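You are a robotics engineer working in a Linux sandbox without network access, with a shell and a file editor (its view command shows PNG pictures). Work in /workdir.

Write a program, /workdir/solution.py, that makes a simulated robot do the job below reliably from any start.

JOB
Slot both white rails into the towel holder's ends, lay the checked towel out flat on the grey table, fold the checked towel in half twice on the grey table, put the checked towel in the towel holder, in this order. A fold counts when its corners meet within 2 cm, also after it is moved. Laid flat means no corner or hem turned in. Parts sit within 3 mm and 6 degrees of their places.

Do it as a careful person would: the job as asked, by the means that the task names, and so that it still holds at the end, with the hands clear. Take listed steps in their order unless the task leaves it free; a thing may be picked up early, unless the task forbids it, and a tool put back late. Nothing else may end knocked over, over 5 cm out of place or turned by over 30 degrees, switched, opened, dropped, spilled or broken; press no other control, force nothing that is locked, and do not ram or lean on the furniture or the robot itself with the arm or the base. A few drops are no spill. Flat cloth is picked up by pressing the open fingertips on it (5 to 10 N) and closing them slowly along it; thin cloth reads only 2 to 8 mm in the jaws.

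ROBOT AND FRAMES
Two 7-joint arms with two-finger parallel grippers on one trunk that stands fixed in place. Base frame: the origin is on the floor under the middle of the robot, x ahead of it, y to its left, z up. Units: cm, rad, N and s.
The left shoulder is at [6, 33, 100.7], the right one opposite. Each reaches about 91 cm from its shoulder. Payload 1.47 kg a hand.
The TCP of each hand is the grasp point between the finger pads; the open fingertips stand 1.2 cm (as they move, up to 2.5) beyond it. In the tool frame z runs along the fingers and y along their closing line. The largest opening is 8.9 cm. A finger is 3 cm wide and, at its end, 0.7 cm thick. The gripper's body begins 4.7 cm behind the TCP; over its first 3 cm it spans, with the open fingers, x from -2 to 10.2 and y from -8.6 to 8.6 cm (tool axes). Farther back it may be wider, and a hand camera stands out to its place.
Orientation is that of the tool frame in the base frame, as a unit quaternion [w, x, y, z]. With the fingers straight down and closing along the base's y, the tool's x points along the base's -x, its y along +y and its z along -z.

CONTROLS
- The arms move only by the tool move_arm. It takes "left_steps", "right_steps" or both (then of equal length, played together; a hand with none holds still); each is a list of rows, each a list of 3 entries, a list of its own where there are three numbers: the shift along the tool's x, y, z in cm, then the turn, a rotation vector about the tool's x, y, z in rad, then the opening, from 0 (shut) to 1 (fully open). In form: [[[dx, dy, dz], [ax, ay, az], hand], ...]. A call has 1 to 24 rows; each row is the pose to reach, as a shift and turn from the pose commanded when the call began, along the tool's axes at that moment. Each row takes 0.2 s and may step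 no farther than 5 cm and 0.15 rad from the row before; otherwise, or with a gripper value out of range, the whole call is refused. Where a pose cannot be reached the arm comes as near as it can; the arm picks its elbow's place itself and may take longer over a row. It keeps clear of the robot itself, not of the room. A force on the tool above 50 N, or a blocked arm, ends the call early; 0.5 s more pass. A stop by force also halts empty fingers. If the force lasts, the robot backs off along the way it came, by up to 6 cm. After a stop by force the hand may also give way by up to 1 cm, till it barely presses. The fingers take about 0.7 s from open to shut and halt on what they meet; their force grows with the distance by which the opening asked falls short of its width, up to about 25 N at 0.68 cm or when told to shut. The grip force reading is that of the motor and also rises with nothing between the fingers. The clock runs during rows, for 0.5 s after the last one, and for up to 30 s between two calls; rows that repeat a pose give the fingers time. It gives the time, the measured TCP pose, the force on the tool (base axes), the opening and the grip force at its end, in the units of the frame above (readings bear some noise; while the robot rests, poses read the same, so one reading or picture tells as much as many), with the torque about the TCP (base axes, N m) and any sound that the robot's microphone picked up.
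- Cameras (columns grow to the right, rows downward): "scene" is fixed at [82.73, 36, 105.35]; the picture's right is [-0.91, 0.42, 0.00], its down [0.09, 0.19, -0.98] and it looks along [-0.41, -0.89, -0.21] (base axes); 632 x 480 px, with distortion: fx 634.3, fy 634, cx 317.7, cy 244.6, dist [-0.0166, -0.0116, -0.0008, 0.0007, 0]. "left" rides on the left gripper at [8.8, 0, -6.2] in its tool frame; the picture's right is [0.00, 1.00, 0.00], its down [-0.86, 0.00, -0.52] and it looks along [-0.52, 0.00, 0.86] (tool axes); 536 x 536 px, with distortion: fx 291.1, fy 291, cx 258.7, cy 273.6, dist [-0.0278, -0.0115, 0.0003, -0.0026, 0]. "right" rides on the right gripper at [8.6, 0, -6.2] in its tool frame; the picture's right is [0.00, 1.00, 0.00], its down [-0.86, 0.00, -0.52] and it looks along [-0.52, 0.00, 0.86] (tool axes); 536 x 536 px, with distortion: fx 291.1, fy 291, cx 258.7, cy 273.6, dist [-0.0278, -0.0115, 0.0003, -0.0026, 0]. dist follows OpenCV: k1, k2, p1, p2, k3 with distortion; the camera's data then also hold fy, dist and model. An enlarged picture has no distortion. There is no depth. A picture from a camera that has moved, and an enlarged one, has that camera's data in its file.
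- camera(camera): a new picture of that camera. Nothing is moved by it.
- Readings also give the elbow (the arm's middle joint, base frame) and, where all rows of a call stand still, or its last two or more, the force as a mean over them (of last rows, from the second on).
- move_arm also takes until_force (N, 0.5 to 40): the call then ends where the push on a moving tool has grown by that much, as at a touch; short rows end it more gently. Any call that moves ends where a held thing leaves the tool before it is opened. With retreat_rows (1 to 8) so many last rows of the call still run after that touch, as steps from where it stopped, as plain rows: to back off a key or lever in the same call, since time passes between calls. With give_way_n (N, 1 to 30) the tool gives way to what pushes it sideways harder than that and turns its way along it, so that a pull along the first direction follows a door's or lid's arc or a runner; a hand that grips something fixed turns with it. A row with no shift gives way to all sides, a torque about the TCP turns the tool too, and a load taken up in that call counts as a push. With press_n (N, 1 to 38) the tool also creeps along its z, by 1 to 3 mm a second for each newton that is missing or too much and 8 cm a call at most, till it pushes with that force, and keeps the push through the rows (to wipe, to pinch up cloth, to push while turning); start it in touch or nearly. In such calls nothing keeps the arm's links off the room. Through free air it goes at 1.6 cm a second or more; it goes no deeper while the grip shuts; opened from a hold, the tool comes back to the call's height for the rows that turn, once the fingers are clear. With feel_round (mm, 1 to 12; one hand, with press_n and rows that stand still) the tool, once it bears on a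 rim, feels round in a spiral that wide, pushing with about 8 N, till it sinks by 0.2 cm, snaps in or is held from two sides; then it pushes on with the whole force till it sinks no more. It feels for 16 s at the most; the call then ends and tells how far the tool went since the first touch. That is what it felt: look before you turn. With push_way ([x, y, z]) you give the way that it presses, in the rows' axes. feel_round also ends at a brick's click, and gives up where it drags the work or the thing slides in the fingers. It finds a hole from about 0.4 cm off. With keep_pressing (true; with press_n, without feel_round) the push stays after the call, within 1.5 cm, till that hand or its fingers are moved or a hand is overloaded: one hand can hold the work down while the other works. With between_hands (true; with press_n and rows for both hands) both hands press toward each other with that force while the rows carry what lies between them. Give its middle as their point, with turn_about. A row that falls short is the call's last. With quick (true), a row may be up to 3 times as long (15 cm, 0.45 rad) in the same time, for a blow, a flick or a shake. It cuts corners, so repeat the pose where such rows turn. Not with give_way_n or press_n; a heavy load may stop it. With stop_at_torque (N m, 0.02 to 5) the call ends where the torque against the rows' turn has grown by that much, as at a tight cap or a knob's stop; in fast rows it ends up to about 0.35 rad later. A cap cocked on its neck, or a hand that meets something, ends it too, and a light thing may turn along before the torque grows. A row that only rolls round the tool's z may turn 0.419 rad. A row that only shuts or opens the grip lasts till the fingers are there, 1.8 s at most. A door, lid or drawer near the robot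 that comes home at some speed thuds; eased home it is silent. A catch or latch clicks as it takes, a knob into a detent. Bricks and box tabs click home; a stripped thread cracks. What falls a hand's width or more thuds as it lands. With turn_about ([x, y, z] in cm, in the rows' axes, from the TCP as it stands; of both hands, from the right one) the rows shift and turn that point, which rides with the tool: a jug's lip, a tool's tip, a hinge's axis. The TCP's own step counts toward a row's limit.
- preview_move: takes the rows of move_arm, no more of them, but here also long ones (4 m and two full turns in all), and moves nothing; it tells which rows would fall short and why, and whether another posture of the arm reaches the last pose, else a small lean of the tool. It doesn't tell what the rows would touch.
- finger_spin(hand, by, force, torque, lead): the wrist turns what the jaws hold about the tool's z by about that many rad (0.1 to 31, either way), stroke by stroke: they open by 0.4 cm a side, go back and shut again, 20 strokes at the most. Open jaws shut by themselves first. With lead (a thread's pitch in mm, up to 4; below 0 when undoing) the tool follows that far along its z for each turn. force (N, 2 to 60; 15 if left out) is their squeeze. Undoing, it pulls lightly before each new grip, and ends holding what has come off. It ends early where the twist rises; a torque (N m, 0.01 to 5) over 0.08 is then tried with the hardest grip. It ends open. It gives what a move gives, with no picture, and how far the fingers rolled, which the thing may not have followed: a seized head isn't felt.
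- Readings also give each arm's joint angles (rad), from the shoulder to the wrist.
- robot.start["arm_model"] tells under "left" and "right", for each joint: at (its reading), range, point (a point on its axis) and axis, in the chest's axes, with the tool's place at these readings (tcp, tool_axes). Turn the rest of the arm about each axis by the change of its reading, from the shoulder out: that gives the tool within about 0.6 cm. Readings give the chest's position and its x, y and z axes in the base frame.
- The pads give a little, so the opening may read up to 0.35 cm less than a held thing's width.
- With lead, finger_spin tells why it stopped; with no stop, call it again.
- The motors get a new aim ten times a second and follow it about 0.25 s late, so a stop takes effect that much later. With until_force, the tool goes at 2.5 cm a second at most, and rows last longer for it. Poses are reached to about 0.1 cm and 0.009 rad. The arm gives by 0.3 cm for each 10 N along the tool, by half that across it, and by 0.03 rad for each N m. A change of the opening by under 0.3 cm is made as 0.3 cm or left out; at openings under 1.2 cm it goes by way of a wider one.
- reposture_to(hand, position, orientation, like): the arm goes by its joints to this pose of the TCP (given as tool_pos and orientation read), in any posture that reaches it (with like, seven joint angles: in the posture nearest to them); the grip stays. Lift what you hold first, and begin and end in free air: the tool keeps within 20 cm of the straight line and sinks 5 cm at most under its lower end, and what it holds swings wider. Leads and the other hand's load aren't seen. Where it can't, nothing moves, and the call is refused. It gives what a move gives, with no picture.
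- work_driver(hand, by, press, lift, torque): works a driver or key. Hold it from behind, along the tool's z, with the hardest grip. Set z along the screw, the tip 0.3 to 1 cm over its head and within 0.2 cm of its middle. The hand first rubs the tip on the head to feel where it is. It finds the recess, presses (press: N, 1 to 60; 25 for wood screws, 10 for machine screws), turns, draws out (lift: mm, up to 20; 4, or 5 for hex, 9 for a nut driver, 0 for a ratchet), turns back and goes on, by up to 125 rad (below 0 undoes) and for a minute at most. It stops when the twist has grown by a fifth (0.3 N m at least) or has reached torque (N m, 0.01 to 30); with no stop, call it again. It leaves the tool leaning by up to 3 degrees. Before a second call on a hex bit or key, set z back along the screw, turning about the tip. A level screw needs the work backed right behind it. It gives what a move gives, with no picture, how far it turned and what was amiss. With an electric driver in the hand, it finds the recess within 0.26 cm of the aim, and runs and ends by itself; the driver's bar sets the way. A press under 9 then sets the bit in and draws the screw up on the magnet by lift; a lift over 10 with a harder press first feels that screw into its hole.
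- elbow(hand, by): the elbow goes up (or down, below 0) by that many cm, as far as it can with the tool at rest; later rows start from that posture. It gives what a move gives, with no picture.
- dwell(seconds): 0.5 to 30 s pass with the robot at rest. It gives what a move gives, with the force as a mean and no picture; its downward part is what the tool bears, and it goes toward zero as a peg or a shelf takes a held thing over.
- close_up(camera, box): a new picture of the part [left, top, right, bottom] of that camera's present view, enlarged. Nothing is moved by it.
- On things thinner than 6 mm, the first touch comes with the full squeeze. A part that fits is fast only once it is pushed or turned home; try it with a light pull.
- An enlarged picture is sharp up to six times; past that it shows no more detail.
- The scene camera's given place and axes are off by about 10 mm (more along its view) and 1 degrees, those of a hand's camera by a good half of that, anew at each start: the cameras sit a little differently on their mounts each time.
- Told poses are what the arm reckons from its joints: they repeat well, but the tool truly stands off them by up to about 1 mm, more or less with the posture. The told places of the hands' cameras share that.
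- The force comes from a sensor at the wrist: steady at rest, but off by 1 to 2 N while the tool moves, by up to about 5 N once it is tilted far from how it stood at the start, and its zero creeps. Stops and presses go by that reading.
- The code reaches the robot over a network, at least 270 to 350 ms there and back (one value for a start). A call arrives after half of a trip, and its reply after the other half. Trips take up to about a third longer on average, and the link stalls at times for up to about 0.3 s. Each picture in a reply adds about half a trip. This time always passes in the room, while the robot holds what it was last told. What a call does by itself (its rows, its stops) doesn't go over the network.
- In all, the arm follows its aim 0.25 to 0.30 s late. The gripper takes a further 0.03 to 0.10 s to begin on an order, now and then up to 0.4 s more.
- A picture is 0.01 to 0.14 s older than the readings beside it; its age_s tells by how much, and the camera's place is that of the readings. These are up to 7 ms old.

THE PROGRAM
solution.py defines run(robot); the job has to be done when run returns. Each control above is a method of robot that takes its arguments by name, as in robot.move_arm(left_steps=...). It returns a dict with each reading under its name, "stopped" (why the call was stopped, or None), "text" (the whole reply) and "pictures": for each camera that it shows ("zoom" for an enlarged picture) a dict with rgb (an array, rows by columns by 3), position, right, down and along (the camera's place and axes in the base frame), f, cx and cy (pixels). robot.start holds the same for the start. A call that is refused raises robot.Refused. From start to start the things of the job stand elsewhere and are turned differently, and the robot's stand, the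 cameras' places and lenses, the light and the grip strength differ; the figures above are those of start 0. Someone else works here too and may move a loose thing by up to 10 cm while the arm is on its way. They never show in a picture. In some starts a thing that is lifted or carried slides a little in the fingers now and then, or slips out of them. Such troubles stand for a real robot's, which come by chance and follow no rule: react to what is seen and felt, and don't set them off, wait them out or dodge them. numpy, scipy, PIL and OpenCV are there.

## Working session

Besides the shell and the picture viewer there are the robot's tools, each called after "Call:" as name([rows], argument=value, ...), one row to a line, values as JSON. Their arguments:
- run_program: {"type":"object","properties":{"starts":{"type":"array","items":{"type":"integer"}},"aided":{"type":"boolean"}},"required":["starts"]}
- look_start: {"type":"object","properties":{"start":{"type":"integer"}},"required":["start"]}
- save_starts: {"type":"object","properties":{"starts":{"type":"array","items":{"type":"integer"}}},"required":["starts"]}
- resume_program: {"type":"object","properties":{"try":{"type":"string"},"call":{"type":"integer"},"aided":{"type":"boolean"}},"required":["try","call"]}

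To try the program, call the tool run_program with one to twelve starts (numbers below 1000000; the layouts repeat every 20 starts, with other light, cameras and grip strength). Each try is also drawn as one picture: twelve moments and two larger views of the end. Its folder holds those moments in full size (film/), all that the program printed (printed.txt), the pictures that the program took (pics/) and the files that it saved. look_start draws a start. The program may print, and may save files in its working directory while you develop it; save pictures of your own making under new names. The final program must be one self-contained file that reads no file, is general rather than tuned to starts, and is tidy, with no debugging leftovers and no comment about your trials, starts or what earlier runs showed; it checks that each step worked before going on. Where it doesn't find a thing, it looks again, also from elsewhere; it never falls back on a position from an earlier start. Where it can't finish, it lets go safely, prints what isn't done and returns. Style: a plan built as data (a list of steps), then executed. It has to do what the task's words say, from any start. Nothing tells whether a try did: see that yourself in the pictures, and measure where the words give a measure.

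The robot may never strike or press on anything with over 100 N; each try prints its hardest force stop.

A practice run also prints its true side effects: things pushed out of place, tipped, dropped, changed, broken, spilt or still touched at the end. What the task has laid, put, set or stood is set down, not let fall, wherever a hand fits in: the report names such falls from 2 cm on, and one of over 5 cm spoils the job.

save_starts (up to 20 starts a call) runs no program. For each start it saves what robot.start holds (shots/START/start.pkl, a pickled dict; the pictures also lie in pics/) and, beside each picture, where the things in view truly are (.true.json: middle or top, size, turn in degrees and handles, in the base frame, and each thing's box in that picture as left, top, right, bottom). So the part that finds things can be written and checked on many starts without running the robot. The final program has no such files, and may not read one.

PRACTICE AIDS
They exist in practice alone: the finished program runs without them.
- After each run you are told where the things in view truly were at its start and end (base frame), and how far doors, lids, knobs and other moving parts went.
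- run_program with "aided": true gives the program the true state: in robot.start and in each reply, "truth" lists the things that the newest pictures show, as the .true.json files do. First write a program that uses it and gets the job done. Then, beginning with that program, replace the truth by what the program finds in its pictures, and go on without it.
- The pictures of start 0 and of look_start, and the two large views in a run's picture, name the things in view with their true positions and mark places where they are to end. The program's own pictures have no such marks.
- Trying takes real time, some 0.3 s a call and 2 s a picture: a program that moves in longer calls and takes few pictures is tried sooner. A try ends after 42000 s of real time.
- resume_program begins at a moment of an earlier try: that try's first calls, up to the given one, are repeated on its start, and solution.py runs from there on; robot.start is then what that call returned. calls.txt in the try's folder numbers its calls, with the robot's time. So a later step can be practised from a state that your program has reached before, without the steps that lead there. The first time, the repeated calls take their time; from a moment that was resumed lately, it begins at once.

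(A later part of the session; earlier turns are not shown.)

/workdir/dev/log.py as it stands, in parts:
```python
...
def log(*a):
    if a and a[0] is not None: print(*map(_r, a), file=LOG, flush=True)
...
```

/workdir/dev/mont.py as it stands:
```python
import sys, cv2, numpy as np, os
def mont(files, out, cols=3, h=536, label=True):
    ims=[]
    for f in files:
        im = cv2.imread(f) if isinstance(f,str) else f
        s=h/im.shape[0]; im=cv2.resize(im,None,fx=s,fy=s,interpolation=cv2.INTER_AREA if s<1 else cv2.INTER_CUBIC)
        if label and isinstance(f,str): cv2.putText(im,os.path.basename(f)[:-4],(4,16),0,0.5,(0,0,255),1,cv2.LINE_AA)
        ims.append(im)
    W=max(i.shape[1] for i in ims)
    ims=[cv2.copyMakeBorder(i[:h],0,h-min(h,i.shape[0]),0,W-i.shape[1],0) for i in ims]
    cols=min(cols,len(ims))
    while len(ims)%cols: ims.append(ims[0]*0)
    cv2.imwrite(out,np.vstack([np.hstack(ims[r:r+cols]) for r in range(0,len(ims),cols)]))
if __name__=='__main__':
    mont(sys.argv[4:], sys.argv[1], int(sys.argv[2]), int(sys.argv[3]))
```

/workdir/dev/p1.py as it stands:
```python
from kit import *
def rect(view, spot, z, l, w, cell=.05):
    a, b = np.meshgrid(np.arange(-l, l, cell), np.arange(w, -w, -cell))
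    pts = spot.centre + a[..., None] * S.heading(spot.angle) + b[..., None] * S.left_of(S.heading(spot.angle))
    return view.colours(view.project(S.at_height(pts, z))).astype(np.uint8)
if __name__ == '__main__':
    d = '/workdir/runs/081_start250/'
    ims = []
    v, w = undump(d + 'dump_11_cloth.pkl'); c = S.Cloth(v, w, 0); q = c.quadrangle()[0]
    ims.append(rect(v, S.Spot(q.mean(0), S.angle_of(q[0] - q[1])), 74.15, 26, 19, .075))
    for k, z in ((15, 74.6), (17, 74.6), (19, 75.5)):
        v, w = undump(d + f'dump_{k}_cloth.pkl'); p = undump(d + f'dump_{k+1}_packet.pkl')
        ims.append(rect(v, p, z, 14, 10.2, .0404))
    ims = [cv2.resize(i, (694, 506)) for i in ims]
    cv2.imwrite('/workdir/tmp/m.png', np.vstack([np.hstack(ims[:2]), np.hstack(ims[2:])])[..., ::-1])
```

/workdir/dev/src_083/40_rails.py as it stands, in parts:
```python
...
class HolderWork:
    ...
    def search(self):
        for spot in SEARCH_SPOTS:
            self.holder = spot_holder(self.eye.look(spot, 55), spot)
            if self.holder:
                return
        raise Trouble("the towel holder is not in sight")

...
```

```bash
cd /workdir; cat dev/t12.py; ls runs/084_start297 | head -80 | tr '\n' ' '; echo; ls runs/084_start297/pics | grep png | tr '\n' ' '; echo; awk '/^STEP fold it in half again/{on=1} on' runs/084_start297/log.txt | grep -v "^spot\|^hem?" | cut -c1-220 | head -70
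```

```text
from t11 import *
import sys
ims=[]
for r in sys.argv[1:]:
    r,_,sel=r.partition(':')
    fs=sorted(glob.glob(f'/workdir/runs/{r}/dump_*_cloth.pkl'))
    if sel: fs=[fs[int(k)] for k in sel.split(',')]
    for f in fs:
        v,near=undump(f)
        try: im=draw(S.Cloth(v,near,0),27)[::-1,::-1].copy()
        except Exception as e: print(f,e); continue
        cv2.putText(im,r[4:]+' '+os.path.basename(f)[5:7],(4,16),0,.55,(0,0,255),1); ims.append(im)
mont(ims,'/workdir/tmp/m.png',6,320)
calls.txt dump_01_examine.pkl dump_02_examine.pkl dump_03_cloth.pkl dump_04_cloth.pkl dump_05_cloth.pkl dump_06_cloth.pkl dump_07_cloth.pkl dump_08_cloth.pkl dump_09_cloth.pkl dump_10_cloth.pkl dump_11_cloth.pkl dump_12_packet.pkl dump_13_cloth.pkl dump_14_cloth.pkl dump_15_cloth.pkl dump_16_cloth.pkl dump_17_cloth.pkl dump_18_cloth.pkl dump_19_cloth.pkl dump_20_cloth.pkl dump_21_cloth.pkl film film.png log.txt pics printed.txt solution.py state_0000.0.pkl state_0006.6.pkl state_0026.5.pkl state_0034.3.pkl state_0076.6.pkl state_0125.0.pkl state_0132.5.pkl state_0157.0.pkl state_0212.6.pkl state_0276.2.pkl state_0302.5.pkl state_0402.4.pkl state_0420.7.pkl state_0454.2.pkl state_0461.5.pkl state_0496.7.pkl state_0540.2.pkl state_0641.2.pkl state_0676.8.pkl state_0751.8.pkl state_0773.9.pkl state_0839.0.pkl state_0865.5.pkl 
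000_left.png 000_right.png 000_scene.png 005_right.png 008_right.png 011_right.png 013_right.png 016_right.png 018_right.png 021_right.png 024_right.png 026_right.png 029_right.png 038_right.png 047_right.png 050_right.png 052_right.png 055_right.png 064_right.png 073_right.png 076_right.png 078_right.png 080_right.png 096_right.png 107_right.png 117_scene.png 121_scene.png 128_right.png 140_scene.png 148_right.png 163_scene.png 169_right.png 180_right.png 185_scene.png 188_scene.png 191_scene.png 193_scene.png 200_right.png 202_right.png 213_scene.png 216_scene.png 231_right.png 242_right.png 254_right.png 266_right.png 274_scene.png 278_scene.png 284_right.png 299_right.png 311_right.png 327_right.png 339_right.png 
STEP fold it in half again 496.7
landing [56.   -8.01] 0.0 1.4
  moved 501.2 [['left', array([62.01,  0.8 , 93.04]), 0.24], ['right', array([43.34, -7.76, 93.55]), 0.51]]
   TRUTH [[5.7, 1.6, 4.1], [3.8, 2.9, 4.2], [-6.2, 3.8, 0.1], [-3.2, -8.2, 0.6]] [58.53 -1.97] 0.13 95.0 pairs [13.7 10.8  2.3 12.4 12.7 13.6]
TROUBLE Slipped('the lower layer has left the jaws')
  moved 514.2 [['left', array([ 33.28, -15.09, 131.78]), 0.24]]
  moved 524.0 [['left', array([ 21.02,  -7.04, 130.18]), 0.24]]
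  moved 532.0 [['left', array([67.9 , -6.97, 76.63]), 0.24]]
STEP take the towel by a corner 540.2
cloth [50.95 -6.49] 475.55 [0.6, 1.0, 1.1, 1.2]
grip left 1.1 [35.67 -6.03] 2.49 0.79
pinch [['left', array([35.83, -6.11, 74.2 ]), 0.0, 5.8, array([ 0.01, -0.  ])]]
cloth [50.58 -6.57] 484.08 [0.5, 0.6, 1.0, 1.1]
grip left 1.43 [67.43 -8.16] 2.46 3.84
pinch [['left', array([67.8 , -8.36, 74.46]), 0.81, 7.2, array([ 0.09, -0.07])]]
cloth [50.66 -6.56] 486.1 [0.6, 0.7, 1.1, 1.2]
grip left 2.62 [36.02 -2.3 ] 3.81 2.45
pinch [['left', array([36.3 , -2.41, 74.31]), 0.57, 7.1, array([ 0.01, -0.01])]]
STEP take the opposite corner 641.2
  moved 646.4 [['left', array([ 33.35, -15.17, 131.27]), 0.24]]
  moved 654.9 [['left', array([ 33.15, -21.6 , 130.86]), 0.24]]
  moved 660.0 [['left', array([ 50.71,  13.17, 101.96]), 0.24]]
   TRUTH [[-1.2, 3.4, 0.1], [-6.4, -16.8, 0.1], [5.0, 4.8, 0.2], [2.7, 8.6, 21.5]] [45.83  5.6 ] 0.2 103.5 pairs [22.4 24.4 20.9 21.8  6.4 34.4]
tail [ 37.66 -12.3 ] 1.58 28.65
grip right 3.48 [39.72 -7.93] 3.05 3.8
pinch [['right', array([39.84, -7.8 , 74.26]), 0.36, 6.7, array([0., 0.])]]
STEP take it by a hem 676.8
  moved 681.0 [['left', array([ 42.  ,   4.25, 106.03]), 0.24], ['right', array([ 41.93, -18.28, 105.73]), 0.27]]
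  moved 685.9 [['left', array([ 42.01,  12.88, 105.96]), 0.24], ['right', array([ 42.04, -26.85, 105.89]), 0.27]]
taut 39.73 [ 0.2 -4.3 -0.1] [-0.2  4.   0. ]
  moved 688.1 [['left', array([ 52.05,   7.24, 110.96]), 0.24], ['right', array([ 51.94, -31.6 , 110.93]), 0.27]]
   TRUTH [[-3.5, -9.4, 17.4], [3.1, -18.8, 34.0], [2.8, 8.1, 11.2], [-2.6, 20.2, 30.6]] [ 52.35 -11.88] 0.23 113.6 pairs [32.4 35.3 20.2 23.5 19.6 39.6]
  moved 696.3 [['left', array([ 60.  ,   7.17, 106.95]), 0.24], ['right', array([ 59.97, -31.49, 106.93]), 0.27]]
   TRUTH [[-3.5, -9.4, 13.2], [3.2, -18.8, 30.0], [3.1, 8.2, 7.1], [-2.7, 20.0, 26.6]] [ 60.42 -11.85] 0.24 109.6 pairs [32.4 35.3 20.3 23.6 19.8 39.4]
  moved 701.3 [['left', array([28.04,  7.44, 85.09]), 0.24], ['right', array([ 27.91, -31.62,  85.12]), 0.27]]
  moved 703.6 [['left', array([28.88, 17.02, 84.98]), 0.24], ['right', array([ 26.94, -18.01,  76.08]), 0.27]]
   TRUTH [[-2.8, -8.8, 0.4], [-6.4, -18.4, 0.1], [17.2, 7.6, 0.1], [-8.1, 19.6, 4.6]] [34.88 -1.4 ] 0.51 86.6 pairs [29.2 35.1 10.3 28.4 25.9 38.3]
flaps [[array([10.2, 13.2]), 0.48], [array([-14.2, -14.2]), 1.46], [array([-12.1, -12. ]), 1.5], [array([-26.2,  -9.4]), 1.53], [array([-21.5, -12.7]), 4.89]]
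TROUBLE Trouble('no corner lies next to the held one')
  moved 724.5 [['left', array([ 33.24, -14.9 , 131.67]), 0.24]]
  moved 734.3 [['left', array([ 21.06,  -7.03, 130.21]), 0.24]]
  moved 743.1 [['left', array([68.01, -7.03, 76.67]), 0.24]]
STEP take the towel by a corner 751.8
cloth [54.56 -8.77] 440.27 [1.7, 1.9, 2.1, 2.4]
grip left 1.2 [ 38.58 -11.26] 2.83 0.79
pinch [['left', array([ 38.83, -11.21,  74.21]), 0.21, 6.8, array([ 0.  , -0.01])]]
STEP take the opposite corner 773.9
  moved 780.0 [['left', array([ 33.03, -15.19, 130.93]), 0.21]]
  moved 788.8 [['left', array([ 33.08, -21.6 , 130.55]), 0.21]]
  moved 794.1 [['left', array([ 50.86,  13.19, 102.07]), 0.21]]
   TRUTH [[9.2, 8.4, 13.7], [0.3, 7.9, 19.4], [-3.1, -5.6, 0.1], [-6.4, -10.8, 0.1]] [47.    6.47] 0.17 104.9 pairs [28.2 23.8 10.6  6.2 23.1 27.7]
tail [40.65 -4.49] 2.53 20.36
TROUBLE Trouble('the towel does not hang from a corner')
  moved 812.1 [['left', array([ 33.06, -15.15, 131.5 ]), 0.21]]
  moved 821.4 [['left', array([ 21.05,  -7.03, 130.18]), 0.21]]
  moved 829.2 [['left', array([68.04, -6.98, 76.75]), 0.21]]
REPOSTURE left 836.8 [ 28.01  38.14 107.77] [-1.2, -1.08, 0.48, 2.38, 0.44, 1.78, -0.87]
   -> 839.0 [ 28.05  38.   107.99] [-0.2, -0.87, -0.01, 2.4, -0.01, 1.61, -0.21]
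STEP take the towel by a corner 839.0
cloth [61.22 -4.23] 369.87 [0.8, 1.2, 1.3, 1.7]
grip left 1.02 [50.2  -3.28] 2.25 0.79
pinch [['left', array([50.5 , -3.32, 74.44]), 0.6, 6.5, array([ 0.01, -0.  ])]]
STEP take the opposite corner 865.5
  moved 870.8 [['left', array([ 33.2 , -15.07, 131.21]), 0.36]]
  moved 879.6 [['left', array([ 33.08, -21.57, 130.53]), 0.36]]
  moved 884.7 [['left', array([ 50.85,  13.13, 101.89]), 0.36]]
   TRUTH [[2.7, -1.9, 2.3], [-6.8, -10.5, 1.6], [2.9, 5.0, 25.1], [1.1, 7.2, 12.2]] [48.98 10.35] 0.12 103.1 pairs [13.5 29.8 12.8 13.2 23.8 22.1]
tail [42.56  0.  ] 2.79 15.52
TROUBLE Trouble('the towel does not hang from a corner')
  moved 902.6 [['left', array([ 33.09, -15.13, 131.58]), 0.36]]
```

```bash
cd /workdir/dev; python3 t12.py 084_start297:10,11,12,13,14,15,16,17,18 084_start290 2>&1 | tail -3
```

```text
    if sel: fs=[fs[int(k)] for k in sel.split(',')]
                ~~^^^^^^^^
IndexError: list index out of range
```

```bash
cd /workdir/dev; ls ../runs/084_start297/dump*cloth* | wc -l; ls ../runs/084_start290/dump*cloth* | wc -l; python3 t12.py 084_start297:9,10,11,12,13,14,15,16,17 084_start290:8,9,10,11,12,13,14,15,16 2>&1 | tail -3
```

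```text
18
19
```

View /workdir/tmp/m.png

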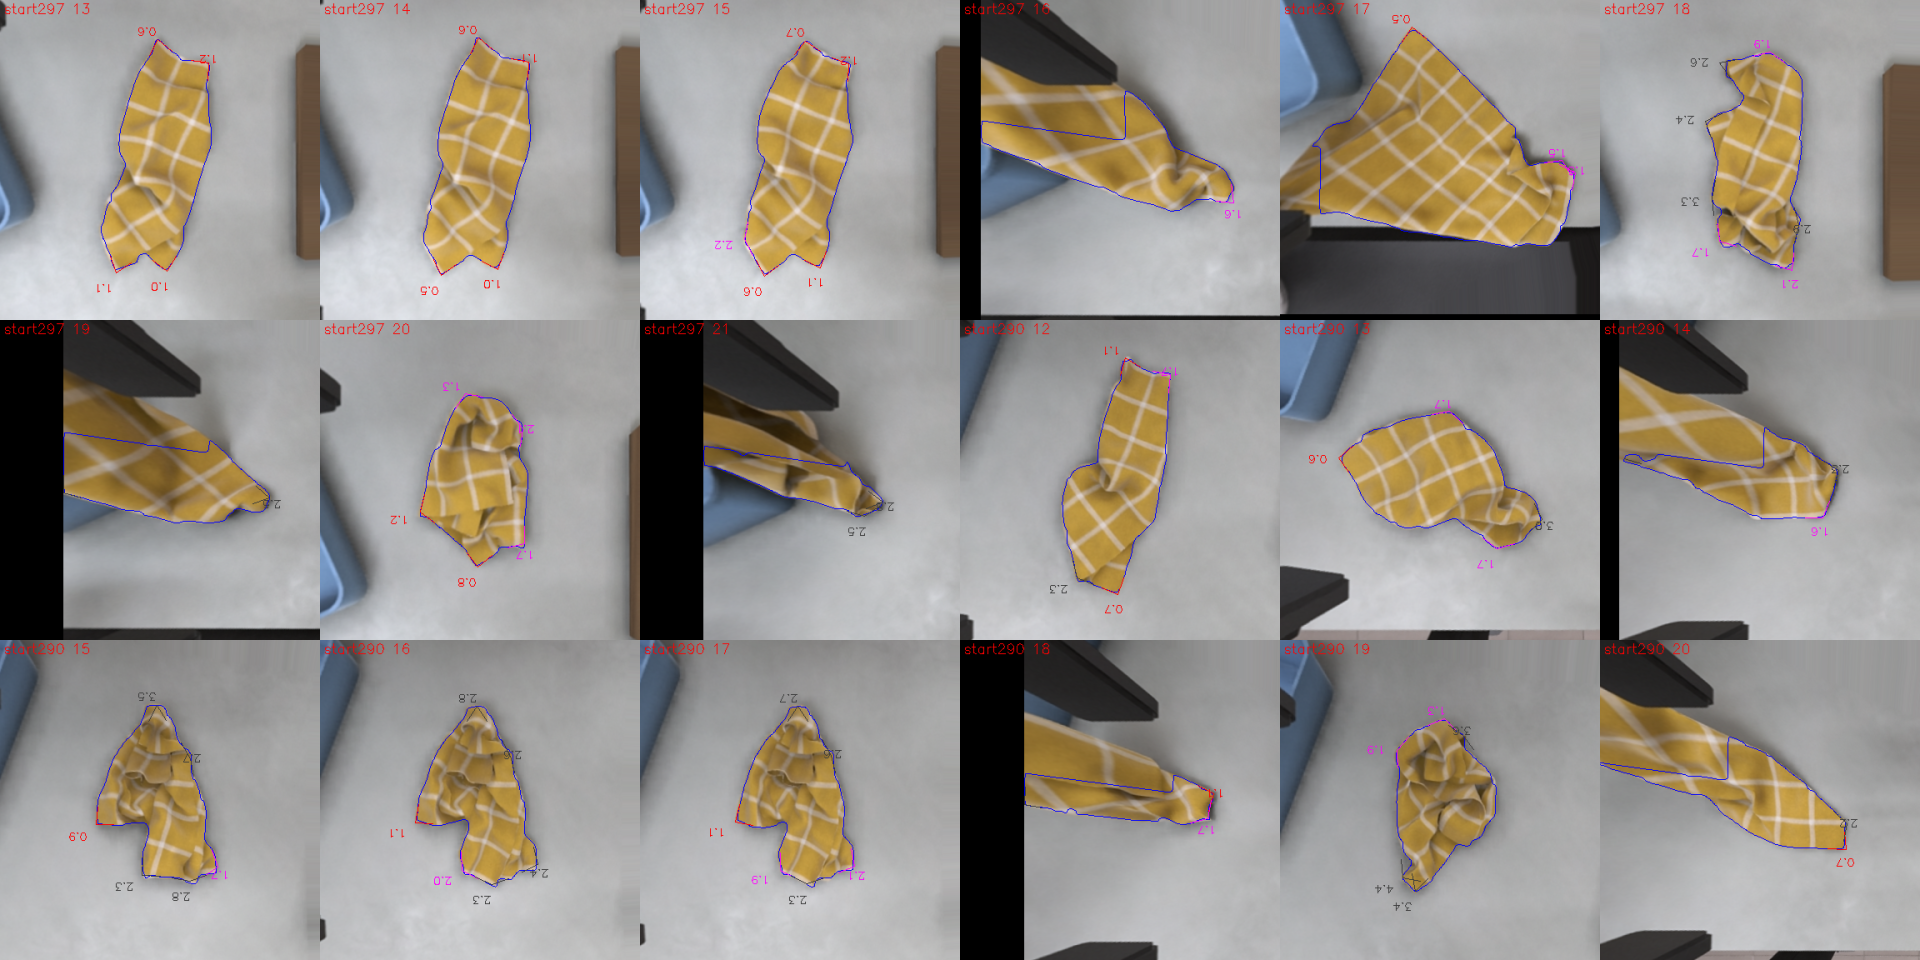

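```bash
cd /workdir/dev; ls ../runs/084_start281/dump*cloth* | wc -l; ls ../runs/084_start293/dump*cloth* | wc -l; python3 t12.py 084_start281 2>&1 | tail -3; cp ../tmp/m.png ../tmp/a.png; python3 t12.py 084_start293 2>&1 | tail -3
```

```text
23
19
```

View /workdir/tmp/a.png

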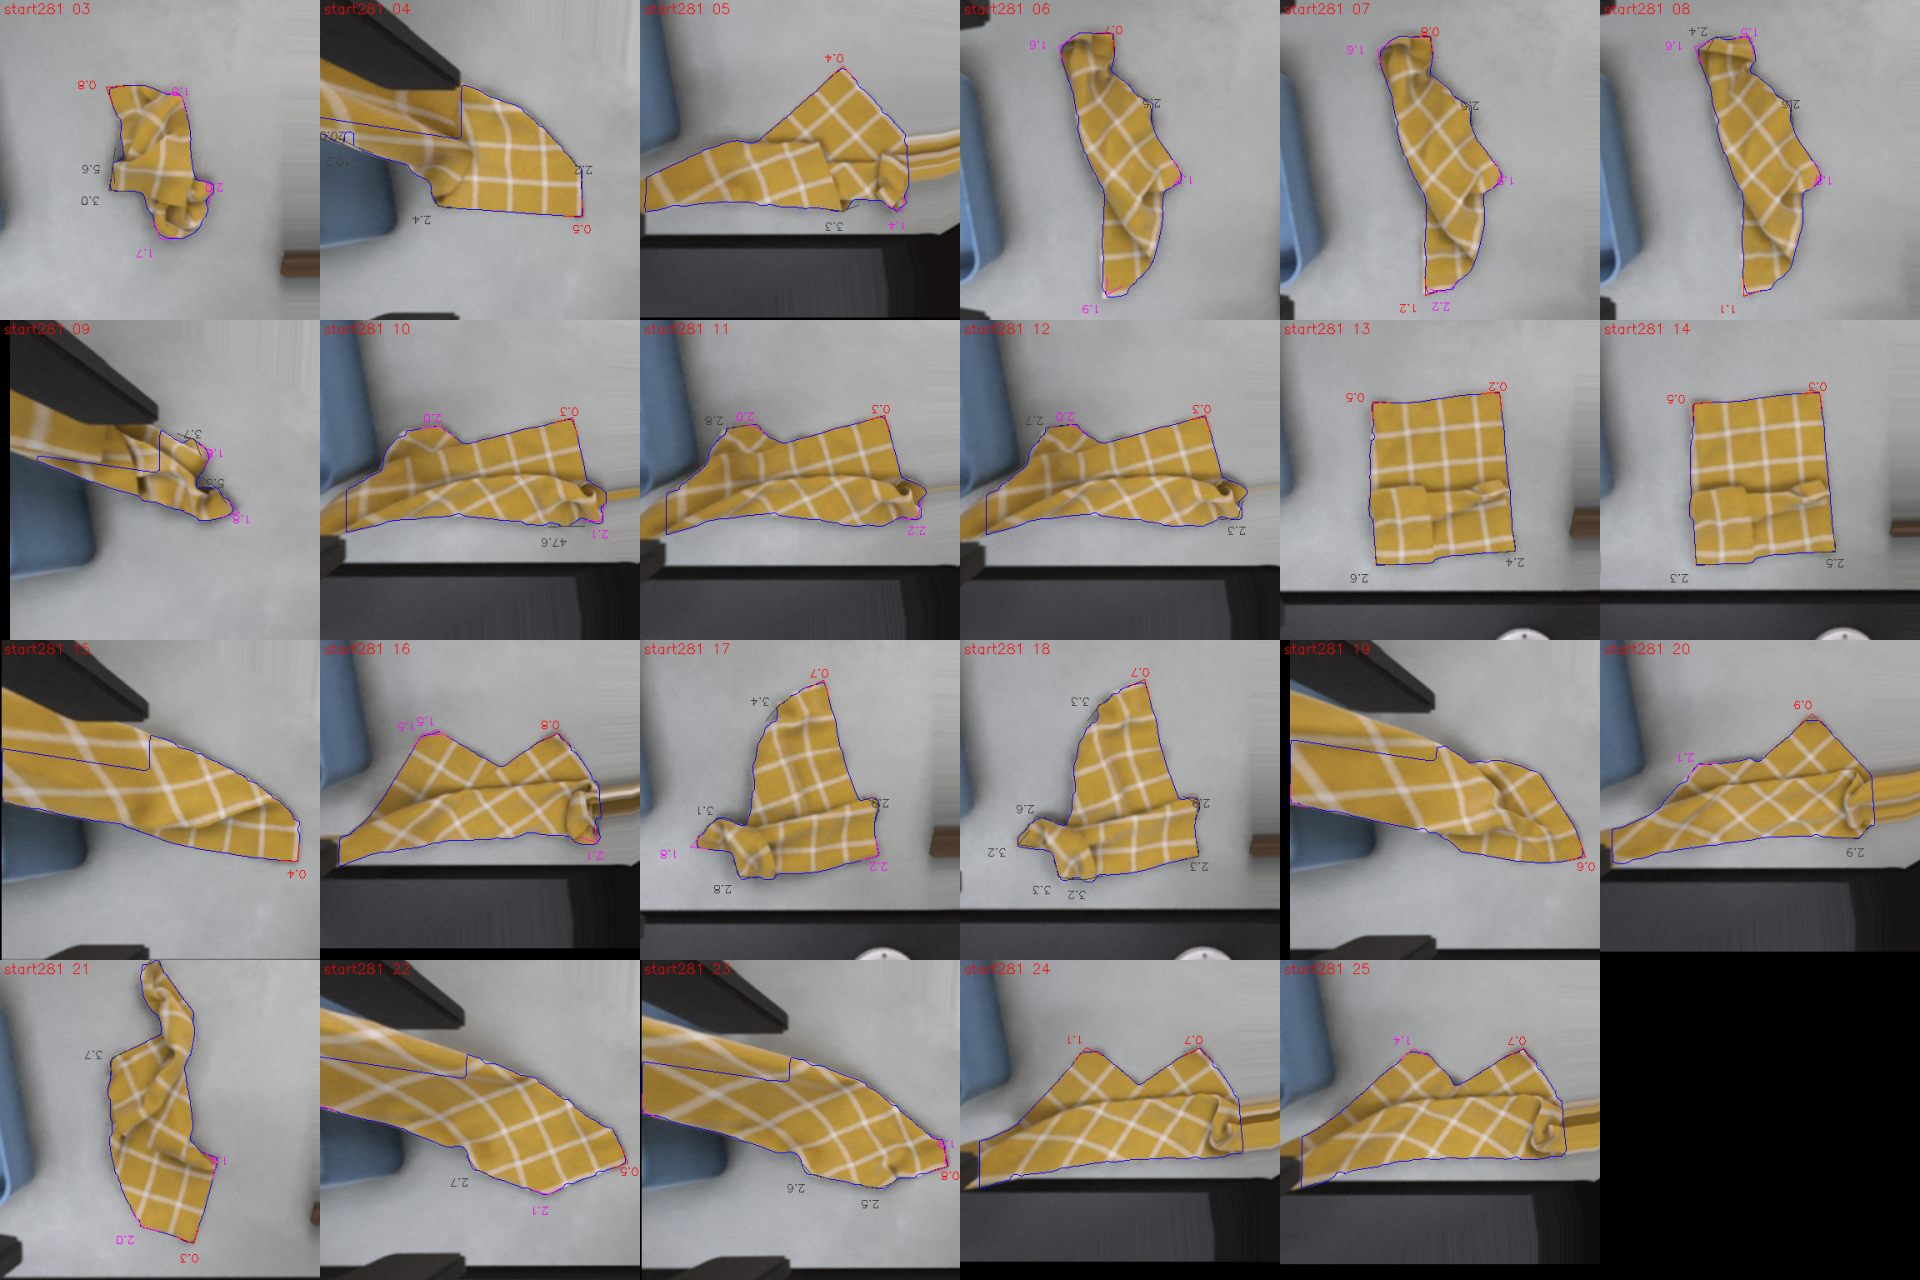

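View /workdir/tmp/m.png

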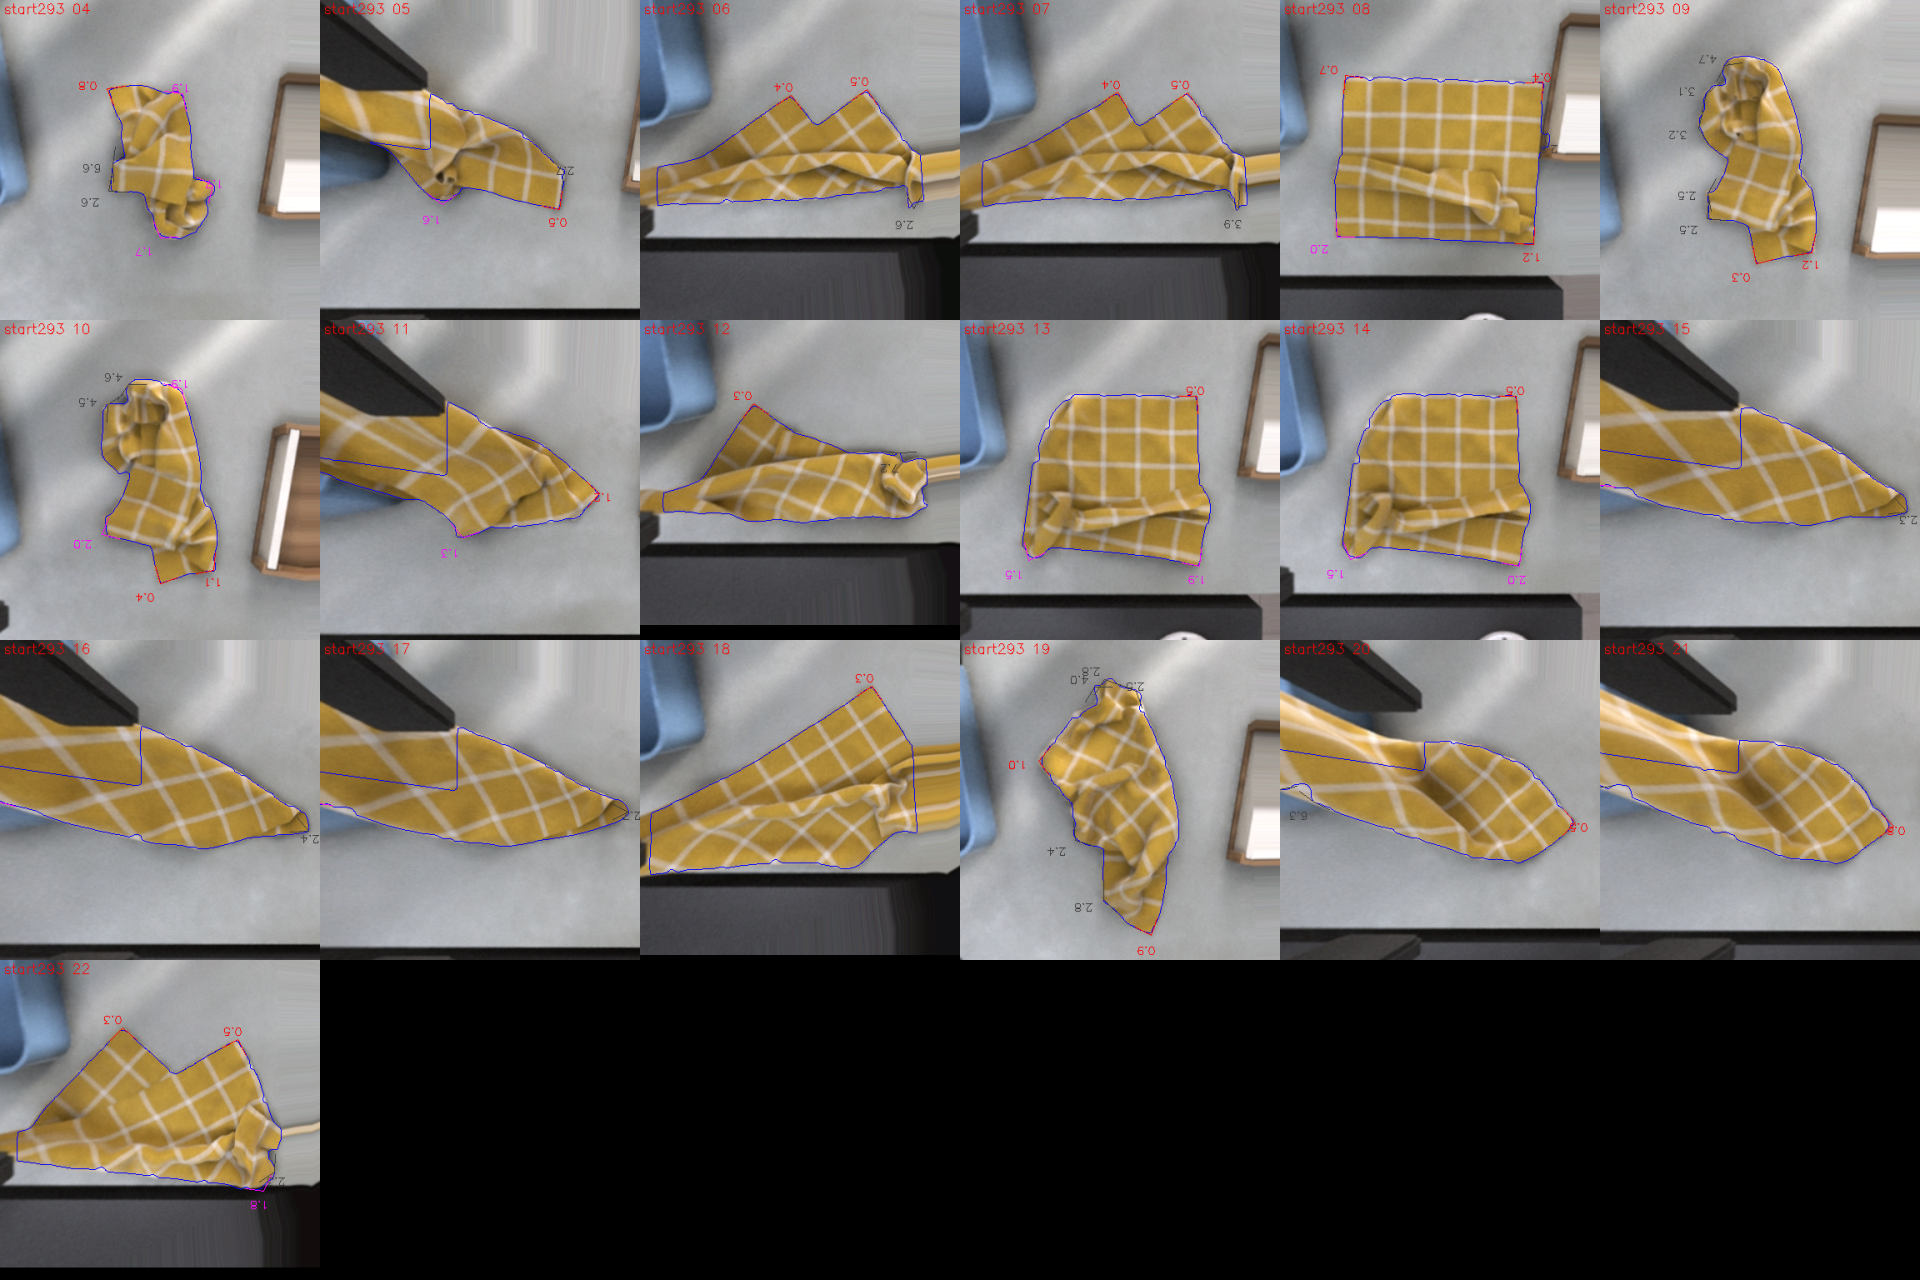

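```bash
cd /workdir; cat > dev/hist.py <<'EOF'
"""compact step history of runs"""
import sys,glob,re
AB={'take the towel by a corner':'\n   C','take the opposite corner':'D','take it by a hem':'H','lay it down by that hem':'LB','lay the towel flat':'F','pinch its middle':'P1','fold it in half':'F1','see that the first fold meets':'c1','pinch its new middle':'P2','fold it in half again':'F2','look at the holder again':'hold','see that the second fold meets':'c2','slide the folded towel up to the holder':'slide','gather its closed edge':'scoop','draw it into the holder':'tow','see that it lies folded in the holder':'c3','take the hands clear':'END','find the rails':'r','slot the first rail':'R1','slot the second rail':'R2'}
for d in sorted(sum([glob.glob(f'/workdir/runs/{a}*') for a in sys.argv[1:]],[])):
    out=[]; last=''; step=''
    for l in open(d+'/log.txt').read().splitlines():
        if l.startswith('STEP'):
            name,t=l[5:].rsplit(' ',1); step=AB.get(name,'')
            if step: out.append(step+(' %d'%float(t) if step.strip() in('C','F','P1','P2','END','scoop') else ''))
        elif l.startswith('TROUBLE'): out.append('!!<'+re.sub(r"^TROUBLE \w+\(.",'',l)[:44].replace('the towel','t.').rstrip("')\"")+'>')
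        elif l.startswith('taut'): out.append('s%.0f'%float(l.split()[1]))
        elif l.startswith('pinch [') : out.append('('+','.join(re.findall(r'\]\)?,? (\d\.\d+)',l))+')')
        elif l.startswith('lifted'): out.append('^'+l.split()[-1])
        elif l.startswith('scoop '): out.append('('+l.split()[-1]+')')
        elif l.startswith('turn over'): out.append('TURN')
        elif l.startswith('flick'): out.append('flick')
        elif l.startswith('folded') : pass
        elif 'TRUTH' in l and step in('c1','c2','c3'):
            p=[float(x) for x in re.search(r'pairs \[([^\]]*)\]',l).group(1).split()]
            out.append('{%.1f}'%(max(p[:2]) if step=='c1' else max(p)))
    print(d[14:],' '.join(out))
EOF
python3 dev/hist.py 078 081 082 | cut -c1-250
```

```text
078_start220 r R1 !!<stopped in row 6 (right hand): the held thin> r R1 R2 !!<a rail is not seen in its slot> r R1 R2 !!<the rail is not in the jaws> r R1 R2 !!<the rail is not in the jaws> r R1 R2 !!<the rail does not go into its slot> r R1 R2 
   C 398 (0.24) D (0.33) H s52 (0.0) (0.39) s26 LB F 556 (0.39,0.24) (0.36,0.24) P1 838 (0.51,0.39) F1 c1 !!<t. could not be brought into view>
078_start221 r R1 R2 
   C 126 (0.35) D (0.38) H s52 (0.38) s30 LB F 266 (0.0,0.0) (0.38,0.24) P1 402 (0.28,0.32) F1 c1 {0.6} P2 453 (0.45) (0.63) F2 hold c2 !!<t. could not be brought into view>
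078_start223 r R1 R2 
   C 129 (0.36) D (0.53) H s52 (0.6) s30 LB F 272 (0.48,0.36) P1 368 (0.24,0.48) F1 c1 !!<t. could not be brought into view>
078_start227 r R1 R2 
   C 137 (0.23) D (0.0) (0.46) H s52 (0.27) s26 LB F 299 (0.3,0.42) P1 400 (0.23,0.42) F1 c1 {0.6} P2 450 (0.57) (0.46) F2 hold c2 {21.8} !!<t.'s corners do not meet>
078_start228 r R1 R2 
   C 132 (0.23) D (0.49) H s52 (0.0) (0.23) s22 LB F 298 (0.23,0.23) P1 397 (0.23,0.32) F1 c1 {0.5} P2 447 (0.52) (0.52) F2 hold c2 {1.1} slide scoop 535 (0.72) tow c3 {1.1} END 577
078_start229 r R1 R2 
   C 128 (0.27) D (0.21) H s52 (0.23) s29 LB F 265 (0.23,0.23) (0.23,0.23) !!<t.'s far hem does not lie open>
078_start230 r R1 R2 
   C 126 (0.28) D (0.31) H s52 (0.2) s30 LB F 264 (0.31,0.28) P1 333 (0.25,0.31) F1 c1 {4.4} P2 381 (0.81) (0.36) (0.36) (0.59) F2 !!<left hand out of reach, approached as far as>
078_start231 r R1 R2 
   C 133 (0.47) D (0.25) H s52 (0.65) s30 LB F 268 (0.53,0.25) (0.2,0.25) P1 556 (0.25,0.47) F1 c1 {0.9} P2 609 (0.45) (0.4) F2 !!<left hand out of reach, approached as far as>
078_start233 r R1 !!<the rail does not go into its slot> r R1 R2 
   C 223 (0.36) D (0.48) H s52 (0.0) (0.24) s25 LB F 374 (0.32,0.32) P1 500 (0.32,0.36) F1 c1 !!<t. could not be brought into view>
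078_start235 r R1 R2 
   C 127 (0.36) D (0.19) H s52 !!<no corner lies next to the held one> 
   C 235 (0.77) (0.24) D (0.31) H s50 (0.41) s24 LB F 409 (0.43,0.24) P1 513 (0.41,0.24) F1 c1 {1.0} P2 569 (0.53) (0.72) F2 hold c2 {1.3} slide scoop 663 (0.89) tow c3 {1.5} END 698
078_start238 r R1 R2 
   C 124 (0.39) D (0.48) H s52 (0.45) s25 LB F 267 (0.45,0.36) (0.48,0.39) (0.17,0.39) !!<t. does not come to lie flat>
078_start239 r R1 R2 
   C 138 (0.24) D (0.53) H s52 (0.4) s25 LB F 273 (0.68,0.0) (0.68,0.0) (0.6,0.43) !!<t.'s far hem does not lie open>
081_start240 r R1 R2 
   C 131 (0.51) D (0.25) H s52 (0.36) s30 LB F 271 (0.47,0.21) !!<t.'s far hem does not lie open> 
   C 361 (0.25) D (0.25) H s52 !!<no corner lies next to the held one> 
   C 467 (0.4) D !!<t. does not hang from a corner> 
   C 550 (0.51) D (0.44) H s51 !!<no corner lies next to the held one>
081_start241 r R1 R2 
   C 126 (0.53) D (0.65) H s52 !!<no corner lies next to the held one> 
   C 236 (1.05) (0.4) D (0.87) (0.37) !!<the left hand had no true corner> 
   C 384 (0.31) D (0.78) (0.53) H s42 !!<no corner lies next to the held one> 
   C 510 (0.15) (0.37) D (0.25) H s52 (0.31) s27 LB
081_start242 r R1 R2 
   C 127 (0.42) D (0.46) H s52 (0.46) s26 LB F 274 (0.46,0.3) P1 413 (0.23,0.23) F1 c1 {0.3} P2 465 (0.46) !!<the jaws do not catch the lower layer> c1 {0.3} !!<t.'s corners do not meet> F 516 !!<t.'s far hem does not lie open> 
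   C 528 (0.65) D (0.42) !!<the left hand had no true corner>
081_start243 r R1 R2 
   C 127 (0.25) D (0.4) H s52 (0.43) s30 LB F 269 (0.25,0.19) P1 370 (0.25,0.31) F1 c1 {0.7} P2 436 (0.59) (0.59) F2 hold c2 {1.4} slide scoop 536 (1.36) tow c3 {13.7} !!<t.'s corners do not meet> 
   C 578 (1.21) (0.47) D (0.53) H s50 (0.0) (0.25) s30 LB
081_start244 r R1 R2 !!<stopped in row 4 (right hand): the held thin> r R1 R2 
   C 172 (0.31) D (0.2) H s52 (0.17) s27 LB F 309 (0.31,0.48) P1 447 (0.25,0.31) F1 c1 {0.5} P2 506 (0.56) (0.45) (1.29) F2 hold c2 {22.1} !!<t.'s corners do not meet> 
   C 612 (0.39) D (0.0) (0.39) H s48 !!<no corner lies next to the held one>
081_start245 r R1 R2 
   C 130 (0.37) D (0.44) H s52 (0.0) (0.3) s30 LB F 296 (0.22,0.37) P1 426 (0.3,0.3) F1 c1 {0.7} P2 485 (0.33) !!<the jaws do not catch the lower layer> c1 {0.7} P2 529 (0.33) !!<the jaws do not catch the lower layer> F 569 !!<t.'s far hem does not l
   C 583 (0.63) D !!<t. does not hang from a corner>
081_start246 r R1 !!<stopped in row 18 (right hand): the held thi> r R1 R2 
   C 191 (0.36) D (0.24) H s52 !!<no corner lies next to the held one> 
   C 297 (0.43) D (0.89) (0.72) (1.08) H s42 (0.16) (0.43) s26 LB F 513 !!<t.'s far hem does not lie open> 
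   C 531 (0.4) D (0.68) (0.48) H !!<stopped in row 3 (right hand): the held thin>
081_start247 r R1 R2 
   C 135 (0.53) D (0.0) (0.44) H s52 (0.23) s25 LB F 300 (0.23,0.0) (0.32,0.23) (0.23,0.21) P1 633 (0.23,0.44) F1 c1 {0.9} P2 697 (0.53) (0.71) F2 hold c2 {1.4} slide !!<t.'s corners do not meet> c2 {1.4} !!<t.'s corners do not meet>
081_start249 r R1 R2 
   C 130 (0.4) D (0.6) H s51 (0.24) s30 LB F 271 (0.32,0.6) !!<t.'s far hem does not lie open> 
   C 439 (0.36) D (0.44) H s52 (0.32) s28 LB F 579 !!<t.'s far hem does not lie open> 
   C 597 (0.48) D (0.24) H s48 (0.52) s22 LB
081_start250 r R1 R2 
   C 128 (0.32) D (0.0) (0.4) H s49 (0.36) s26 LB F 285 (0.28,0.44) P1 418 (0.48,0.28) F1 c1 {0.9} P2 477 (0.44) (0.8) F2 hold c2 {1.7} slide scoop 568 (0.84) tow c3 {2.3} END 606
081_start252 r R1 !!<the rail does not go into its slot> r R1 !!<the rail does not go into its slot> r R1 !!<the rail does not go into its slot> r R1 !!<the rail does not go into its slot> r R1 R2 
   C 574 (0.49) D (0.23) H s52 (0.23) s22 LB
081_start253 r R1 R2 
   C 124 (0.39) D (0.0) (0.64) H s52 (0.64) s29 LB F 279 (0.39,0.31) P1 388 (0.36,0.31) F1 !!<stopped in row 1 (left hand): the arm was bl> 
   C 434 (0.39) D (0.45) !!<right hand out of reach, approached as far a> 
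   C 531 (0.53) D !!<t. does not hang from a corner>
082_start260 r R1 R2 
   C 132 (0.39) D (0.09) (0.51) H s51 (0.39) s28 LB F 292 (0.33,0.24) P1 397 (0.24,0.24) F1 c1 {0.7} P2 456 (0.51) (0.72) F2 hold c2 {2.8} !!<t.'s corners do not meet> 
   C 549 (0.72) (0.51) D !!<t. does not hang from a corner>
082_start261 r R1 R2 !!<stopped in row 15 (right hand): the held thi> r R1 R2 
   C 215 (0.36) D (0.36) H s51 (0.2) s26 LB F 354 (0.24,0.65) (0.2,0.2) !!<t.'s far hem does not lie open>
082_start262 r R1 R2 
   C 125 (0.34) D (0.23) H s52 (0.3) s27 LB F 268 (0.15,0.3) (0.23,0.23) P1 443 (0.3,0.27) F1 c1 {0.6} P2 503 (0.27) !!<the jaws do not catch the lower layer> c1 {0.5} !!<t.'s corners do not meet>
082_start263 r R1 !!<the rail and its slot could not be made out> r R1 R2 
   C 199 (0.24) D (0.12) (0.32) H s52 (0.32) s24 LB F 358 (0.24,0.24) (0.24,0.52) (0.24,0.24) !!<t. does not come to lie flat>
082_start264 r R1 R2 
   C 124 (0.32) D (0.24) H s52 (0.0) (0.24) s23 !!<the corners in hand do not end one hem> 
   C 293 (0.24) D (0.2) H s52 (0.0) (0.24) s22 !!<the corners in hand do not end one hem> 
   C 459 (0.24) D (0.24) H s52 !!<no corner lies next to the held one>
082_start265 r R1 R2 
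   C 135 (0.44) D (0.73) (0.44) H s50 !!<no corner lies next to the held one> 
   C 280 (0.21) D (0.0) (0.36) H s50 (0.39) s27 LB F 445 (0.21,0.36) P1 553 (0.31,0.36) F1 c1 {1.0} P2 614 (0.29) !!<the jaws do not catch the lower layer> c1 {1.0} !!<t.'s corners do not meet>
082_start266 r R1 R2 !!<stopped in row 17 (right hand): the held thi> r R1 R2 
   C 162 (0.26) D (0.0) (0.45) H s50 (0.19) s28 LB F 317 (0.38,0.38) P1 417 (0.26,0.29) F1 c1 {0.5} P2 481 (0.51) (1.25) (0.45) F2 hold c2 {2.7} !!<t.'s corners do not meet>
082_start267 r R1 R2 
   C 137 (0.54) D (0.17) H s52 (0.48) s26 LB F 283 (0.2,0.71) P1 388 (0.51,0.48) F1 c1 {1.0} P2 451 (0.37) (0.65) F2 hold c2 {2.8} slide scoop 559 (0.88) tow c3 {3.0} !!<t.'s corners do not meet>
082_start268 r R1 R2 
   C 133 (0.36) D (0.48) H s52 (0.0) (0.28) s22 !!<the corners in hand do not end one hem> 
   C 329 (0.28) D (0.32) H s52 (0.32) s25 LB F 477 (0.44,0.48) !!<t. could not be brought into view>
082_start272 r R1 R2 
   C 126 (0.24) D (0.79) (0.2) H s49 !!<no corner lies next to the held one> 
   C 283 (0.64) D (0.15) (0.0) (0.33) H s48 (0.2) s29 LB F 477 (0.24,0.4) P1 586 (0.24,0.24) F1 c1 {0.6} P2 640 (0.53) (0.68) F2 hold c2 {3.0} slide scoop 756 (1.32) !!<move_arm was refused: row 1 steps farther th> c2 {2.9} slide scoop 789 (1.32) !!<
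082_start273 r R1 R2 
   C 125 (0.5) D (0.68) (0.32) H s52 !!<no corner lies next to the held one> 
   C 284 (0.0) (0.11) D !!<stopped in row 19 (left hand): the held thin> 
   C 353 (0.29) D (0.25) H s52 (0.43) s28 LB F 492 (0.25,0.25) P1 600 (0.32,0.29) F1 c1 {0.6} P2 663 (0.58) (0.79) F2 hold c2 {1.6} !!<t.'s corners do not meet>
082_start274 r R1 R2 
   C 126 (0.4) D (0.29) H s52 (0.29) s22 !!<the corners in hand do not end one hem> 
   C 289 (0.23) D (0.36) H s52 (0.0) (0.29) s23 !!<the corners in hand do not end one hem> 
   C 462 (0.52) D (0.29) H s52 (0.29) s28 LB
```

```bash
cd /workdir; ls -l --time-style=full-iso runs/084_start281 | awk '{print $7,$9}' | sort | head -20; sed -n 18,24p dev/log.py; cat dev/t11.py | head -40; cat dev/q6.py
```

```text
 
00:00:00.000000000 calls.txt
00:00:00.000000000 film.png
03:31:21.130252789 solution.py
03:31:21.866633455 state_0000.0.pkl
03:31:27.700863618 state_0006.5.pkl
03:31:51.761140768 state_0025.4.pkl
03:31:59.870683378 state_0032.5.pkl
03:32:07.651197303 dump_01_examine.pkl
03:32:53.606354053 state_0073.2.pkl
03:33:01.911553993 dump_02_examine.pkl
03:33:55.837087953 state_0118.5.pkl
03:34:04.006681397 state_0125.6.pkl
03:34:07.237983868 dump_03_cloth.pkl
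03:35:38.593514611 state_0152.6.pkl
03:37:51.346564133 dump_04_cloth.pkl
03:39:35.464691364 state_0191.4.pkl
03:43:38.111719658 dump_05_cloth.pkl
03:46:54.062911694 state_0263.7.pkl
03:46:57.934553143 dump_06_cloth.pkl
        x = object.__new__(globals()[o['_class']]); x.__dict__.update({k: _unplain(v) for k, v in o.items() if k != '_class'}); return x
    return o
def dump(name, o):
    _N[0] += 1; pickle.dump(_plain(o), open(f'dump_{_N[0]:02d}_{name}.pkl', 'wb'))
_ARMS = []
_STATE = ['mount', 'holder', 'held', 'filled', 'table', 'lane', 'where', 'tail', 'strung_out', 'trail', 'landing', 'packet', 'crease', 'half', 'flap', 'turns', 'way']
def keep(*things): _ARMS[:] = things
from kit import *
def draw(c,half=18,sc=1):
    ch=c.chart; t=c.tones; g=np.exp(t[...,2])*170; im=np.stack([g/np.exp(t[...,1]),g,g*np.exp(t[...,0])],-1).clip(0,255).astype(np.uint8).copy()
    P=lambda p:tuple(np.int32(ch.pixel(p)).tolist())
    cv2.polylines(im,[np.int32(ch.pixel(c.outline))],True,(255,0,0),1)
    for k in c.corners():
        col=(0,0,255) if k.flaw<1.2 else (255,0,255) if k.flaw<2.2 else (60,60,60)
        for e in k.edges: cv2.line(im,P(k.tip),P(k.tip+3*e),col,1)
        cv2.putText(im,'%.1f'%k.flaw,P(k.tip-2*k.inward),0,.45,col,1)
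    x,y=P(c.centre); h=int(half/ch.cell); im=cv2.copyMakeBorder(im,h,h,h,h,0)
    return im[y:y+2*h,x:x+2*h].copy()
if __name__=='__main__':
  ims=[];tb=[]
  for s in list(range(12))+list(range(13,20)):
    v=views(sdir(s))[-1]; T=things(s); t=time.time(); c=S.Cloth(v,(50,-10)); ks=c.corners()
    true=np.array(T['checked towel']['own_corners'][2][:2])
    H=T['towel holder']; tab=S.Table([v],c.centre,S.holder_at(H['centre'],np.radians(H['yaw']+90)))
    print(s,[round(k.flaw,1) for k in ks[:3]],ks[0].tip-true,'edge',tab.edge-(T['grey table_top']['top'][0]-39),round(time.time()-t,1))
    ims.append(draw(c))
    im=np.stack([np.clip(tab._to_anything*25,0,255),np.clip(tab._to_anything*25,0,255),np.clip(tab._to_tall*25,0,255)],-1).astype(np.uint8); tb.append(im)
  mont(ims[:5]+tb,'/workdir/tmp/m.png',8,230)
"""flap pictures of the attempts that found no next corner"""
from p1 import *
import sys,re
from mont import mont
ims=[]
for d in sorted(sum([glob.glob(f'/workdir/runs/{a}*/') for a in sys.argv[1:]],[])):
    fs=sorted(glob.glob(d+'dump_*_cloth.pkl'))
    L=open(d+'log.txt').read().splitlines()
    tr=[i for i,l in enumerate(L) if l.startswith('TROUBLE') and 'no corner lies' in l]
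    for i in tr:
        j=max(k for k in range(i) if L[k].startswith('flaps'))
        t=L[j-1]
        C=np.array(eval(re.search(r'TRUTH (\[\[.*?\]\])',t).group(1))); m=np.array(re.search(r'\]\] \[([^\]]*)\]',t).group(1).split(),float); C[:,:2]+=m
        n=sum(1 for l in L[:j] if l.startswith('flaps'))
        # flap dumps: those whose camera is high and yawed
        cand=[]
        k=-1
        for q,l in enumerate(L[:j+1]):
            if l.startswith(('cloth','tail','flaps')): k+=1
        best=None
        for f in fs[k:k+6]:
            v,w=undump(f)
            if abs(v.stated_place[2]-112)<6 and np.linalg.norm(np.array(w)-m)<22: best=(v,w,f); break
        v,w,f=best or (*undump(fs[k]),fs[k])
        sp=S.Spot(m,0)
        im=rect(v,sp,74.2,24,30,.14)[...,::-1].copy()
        for q,c in enumerate(C):
            u=(int((c[0]-m[0]+24)/.14),int((30-(c[1]-m[1]))/.14)); cv2.circle(im,u,3,(0,0,255),1); cv2.putText(im,f'{q}:{c[2]}',u,0,.45,(255,0,0),1)
        cv2.putText(im,f'{d[-4:-1]} {os.path.basename(f)[5:7]}',(4,16),0,.6,(0,0,255),2); ims.append(im)
        print(d[-4:-1],L[j][:200])
mont(ims,'/workdir/tmp/m.png',5,430)
```

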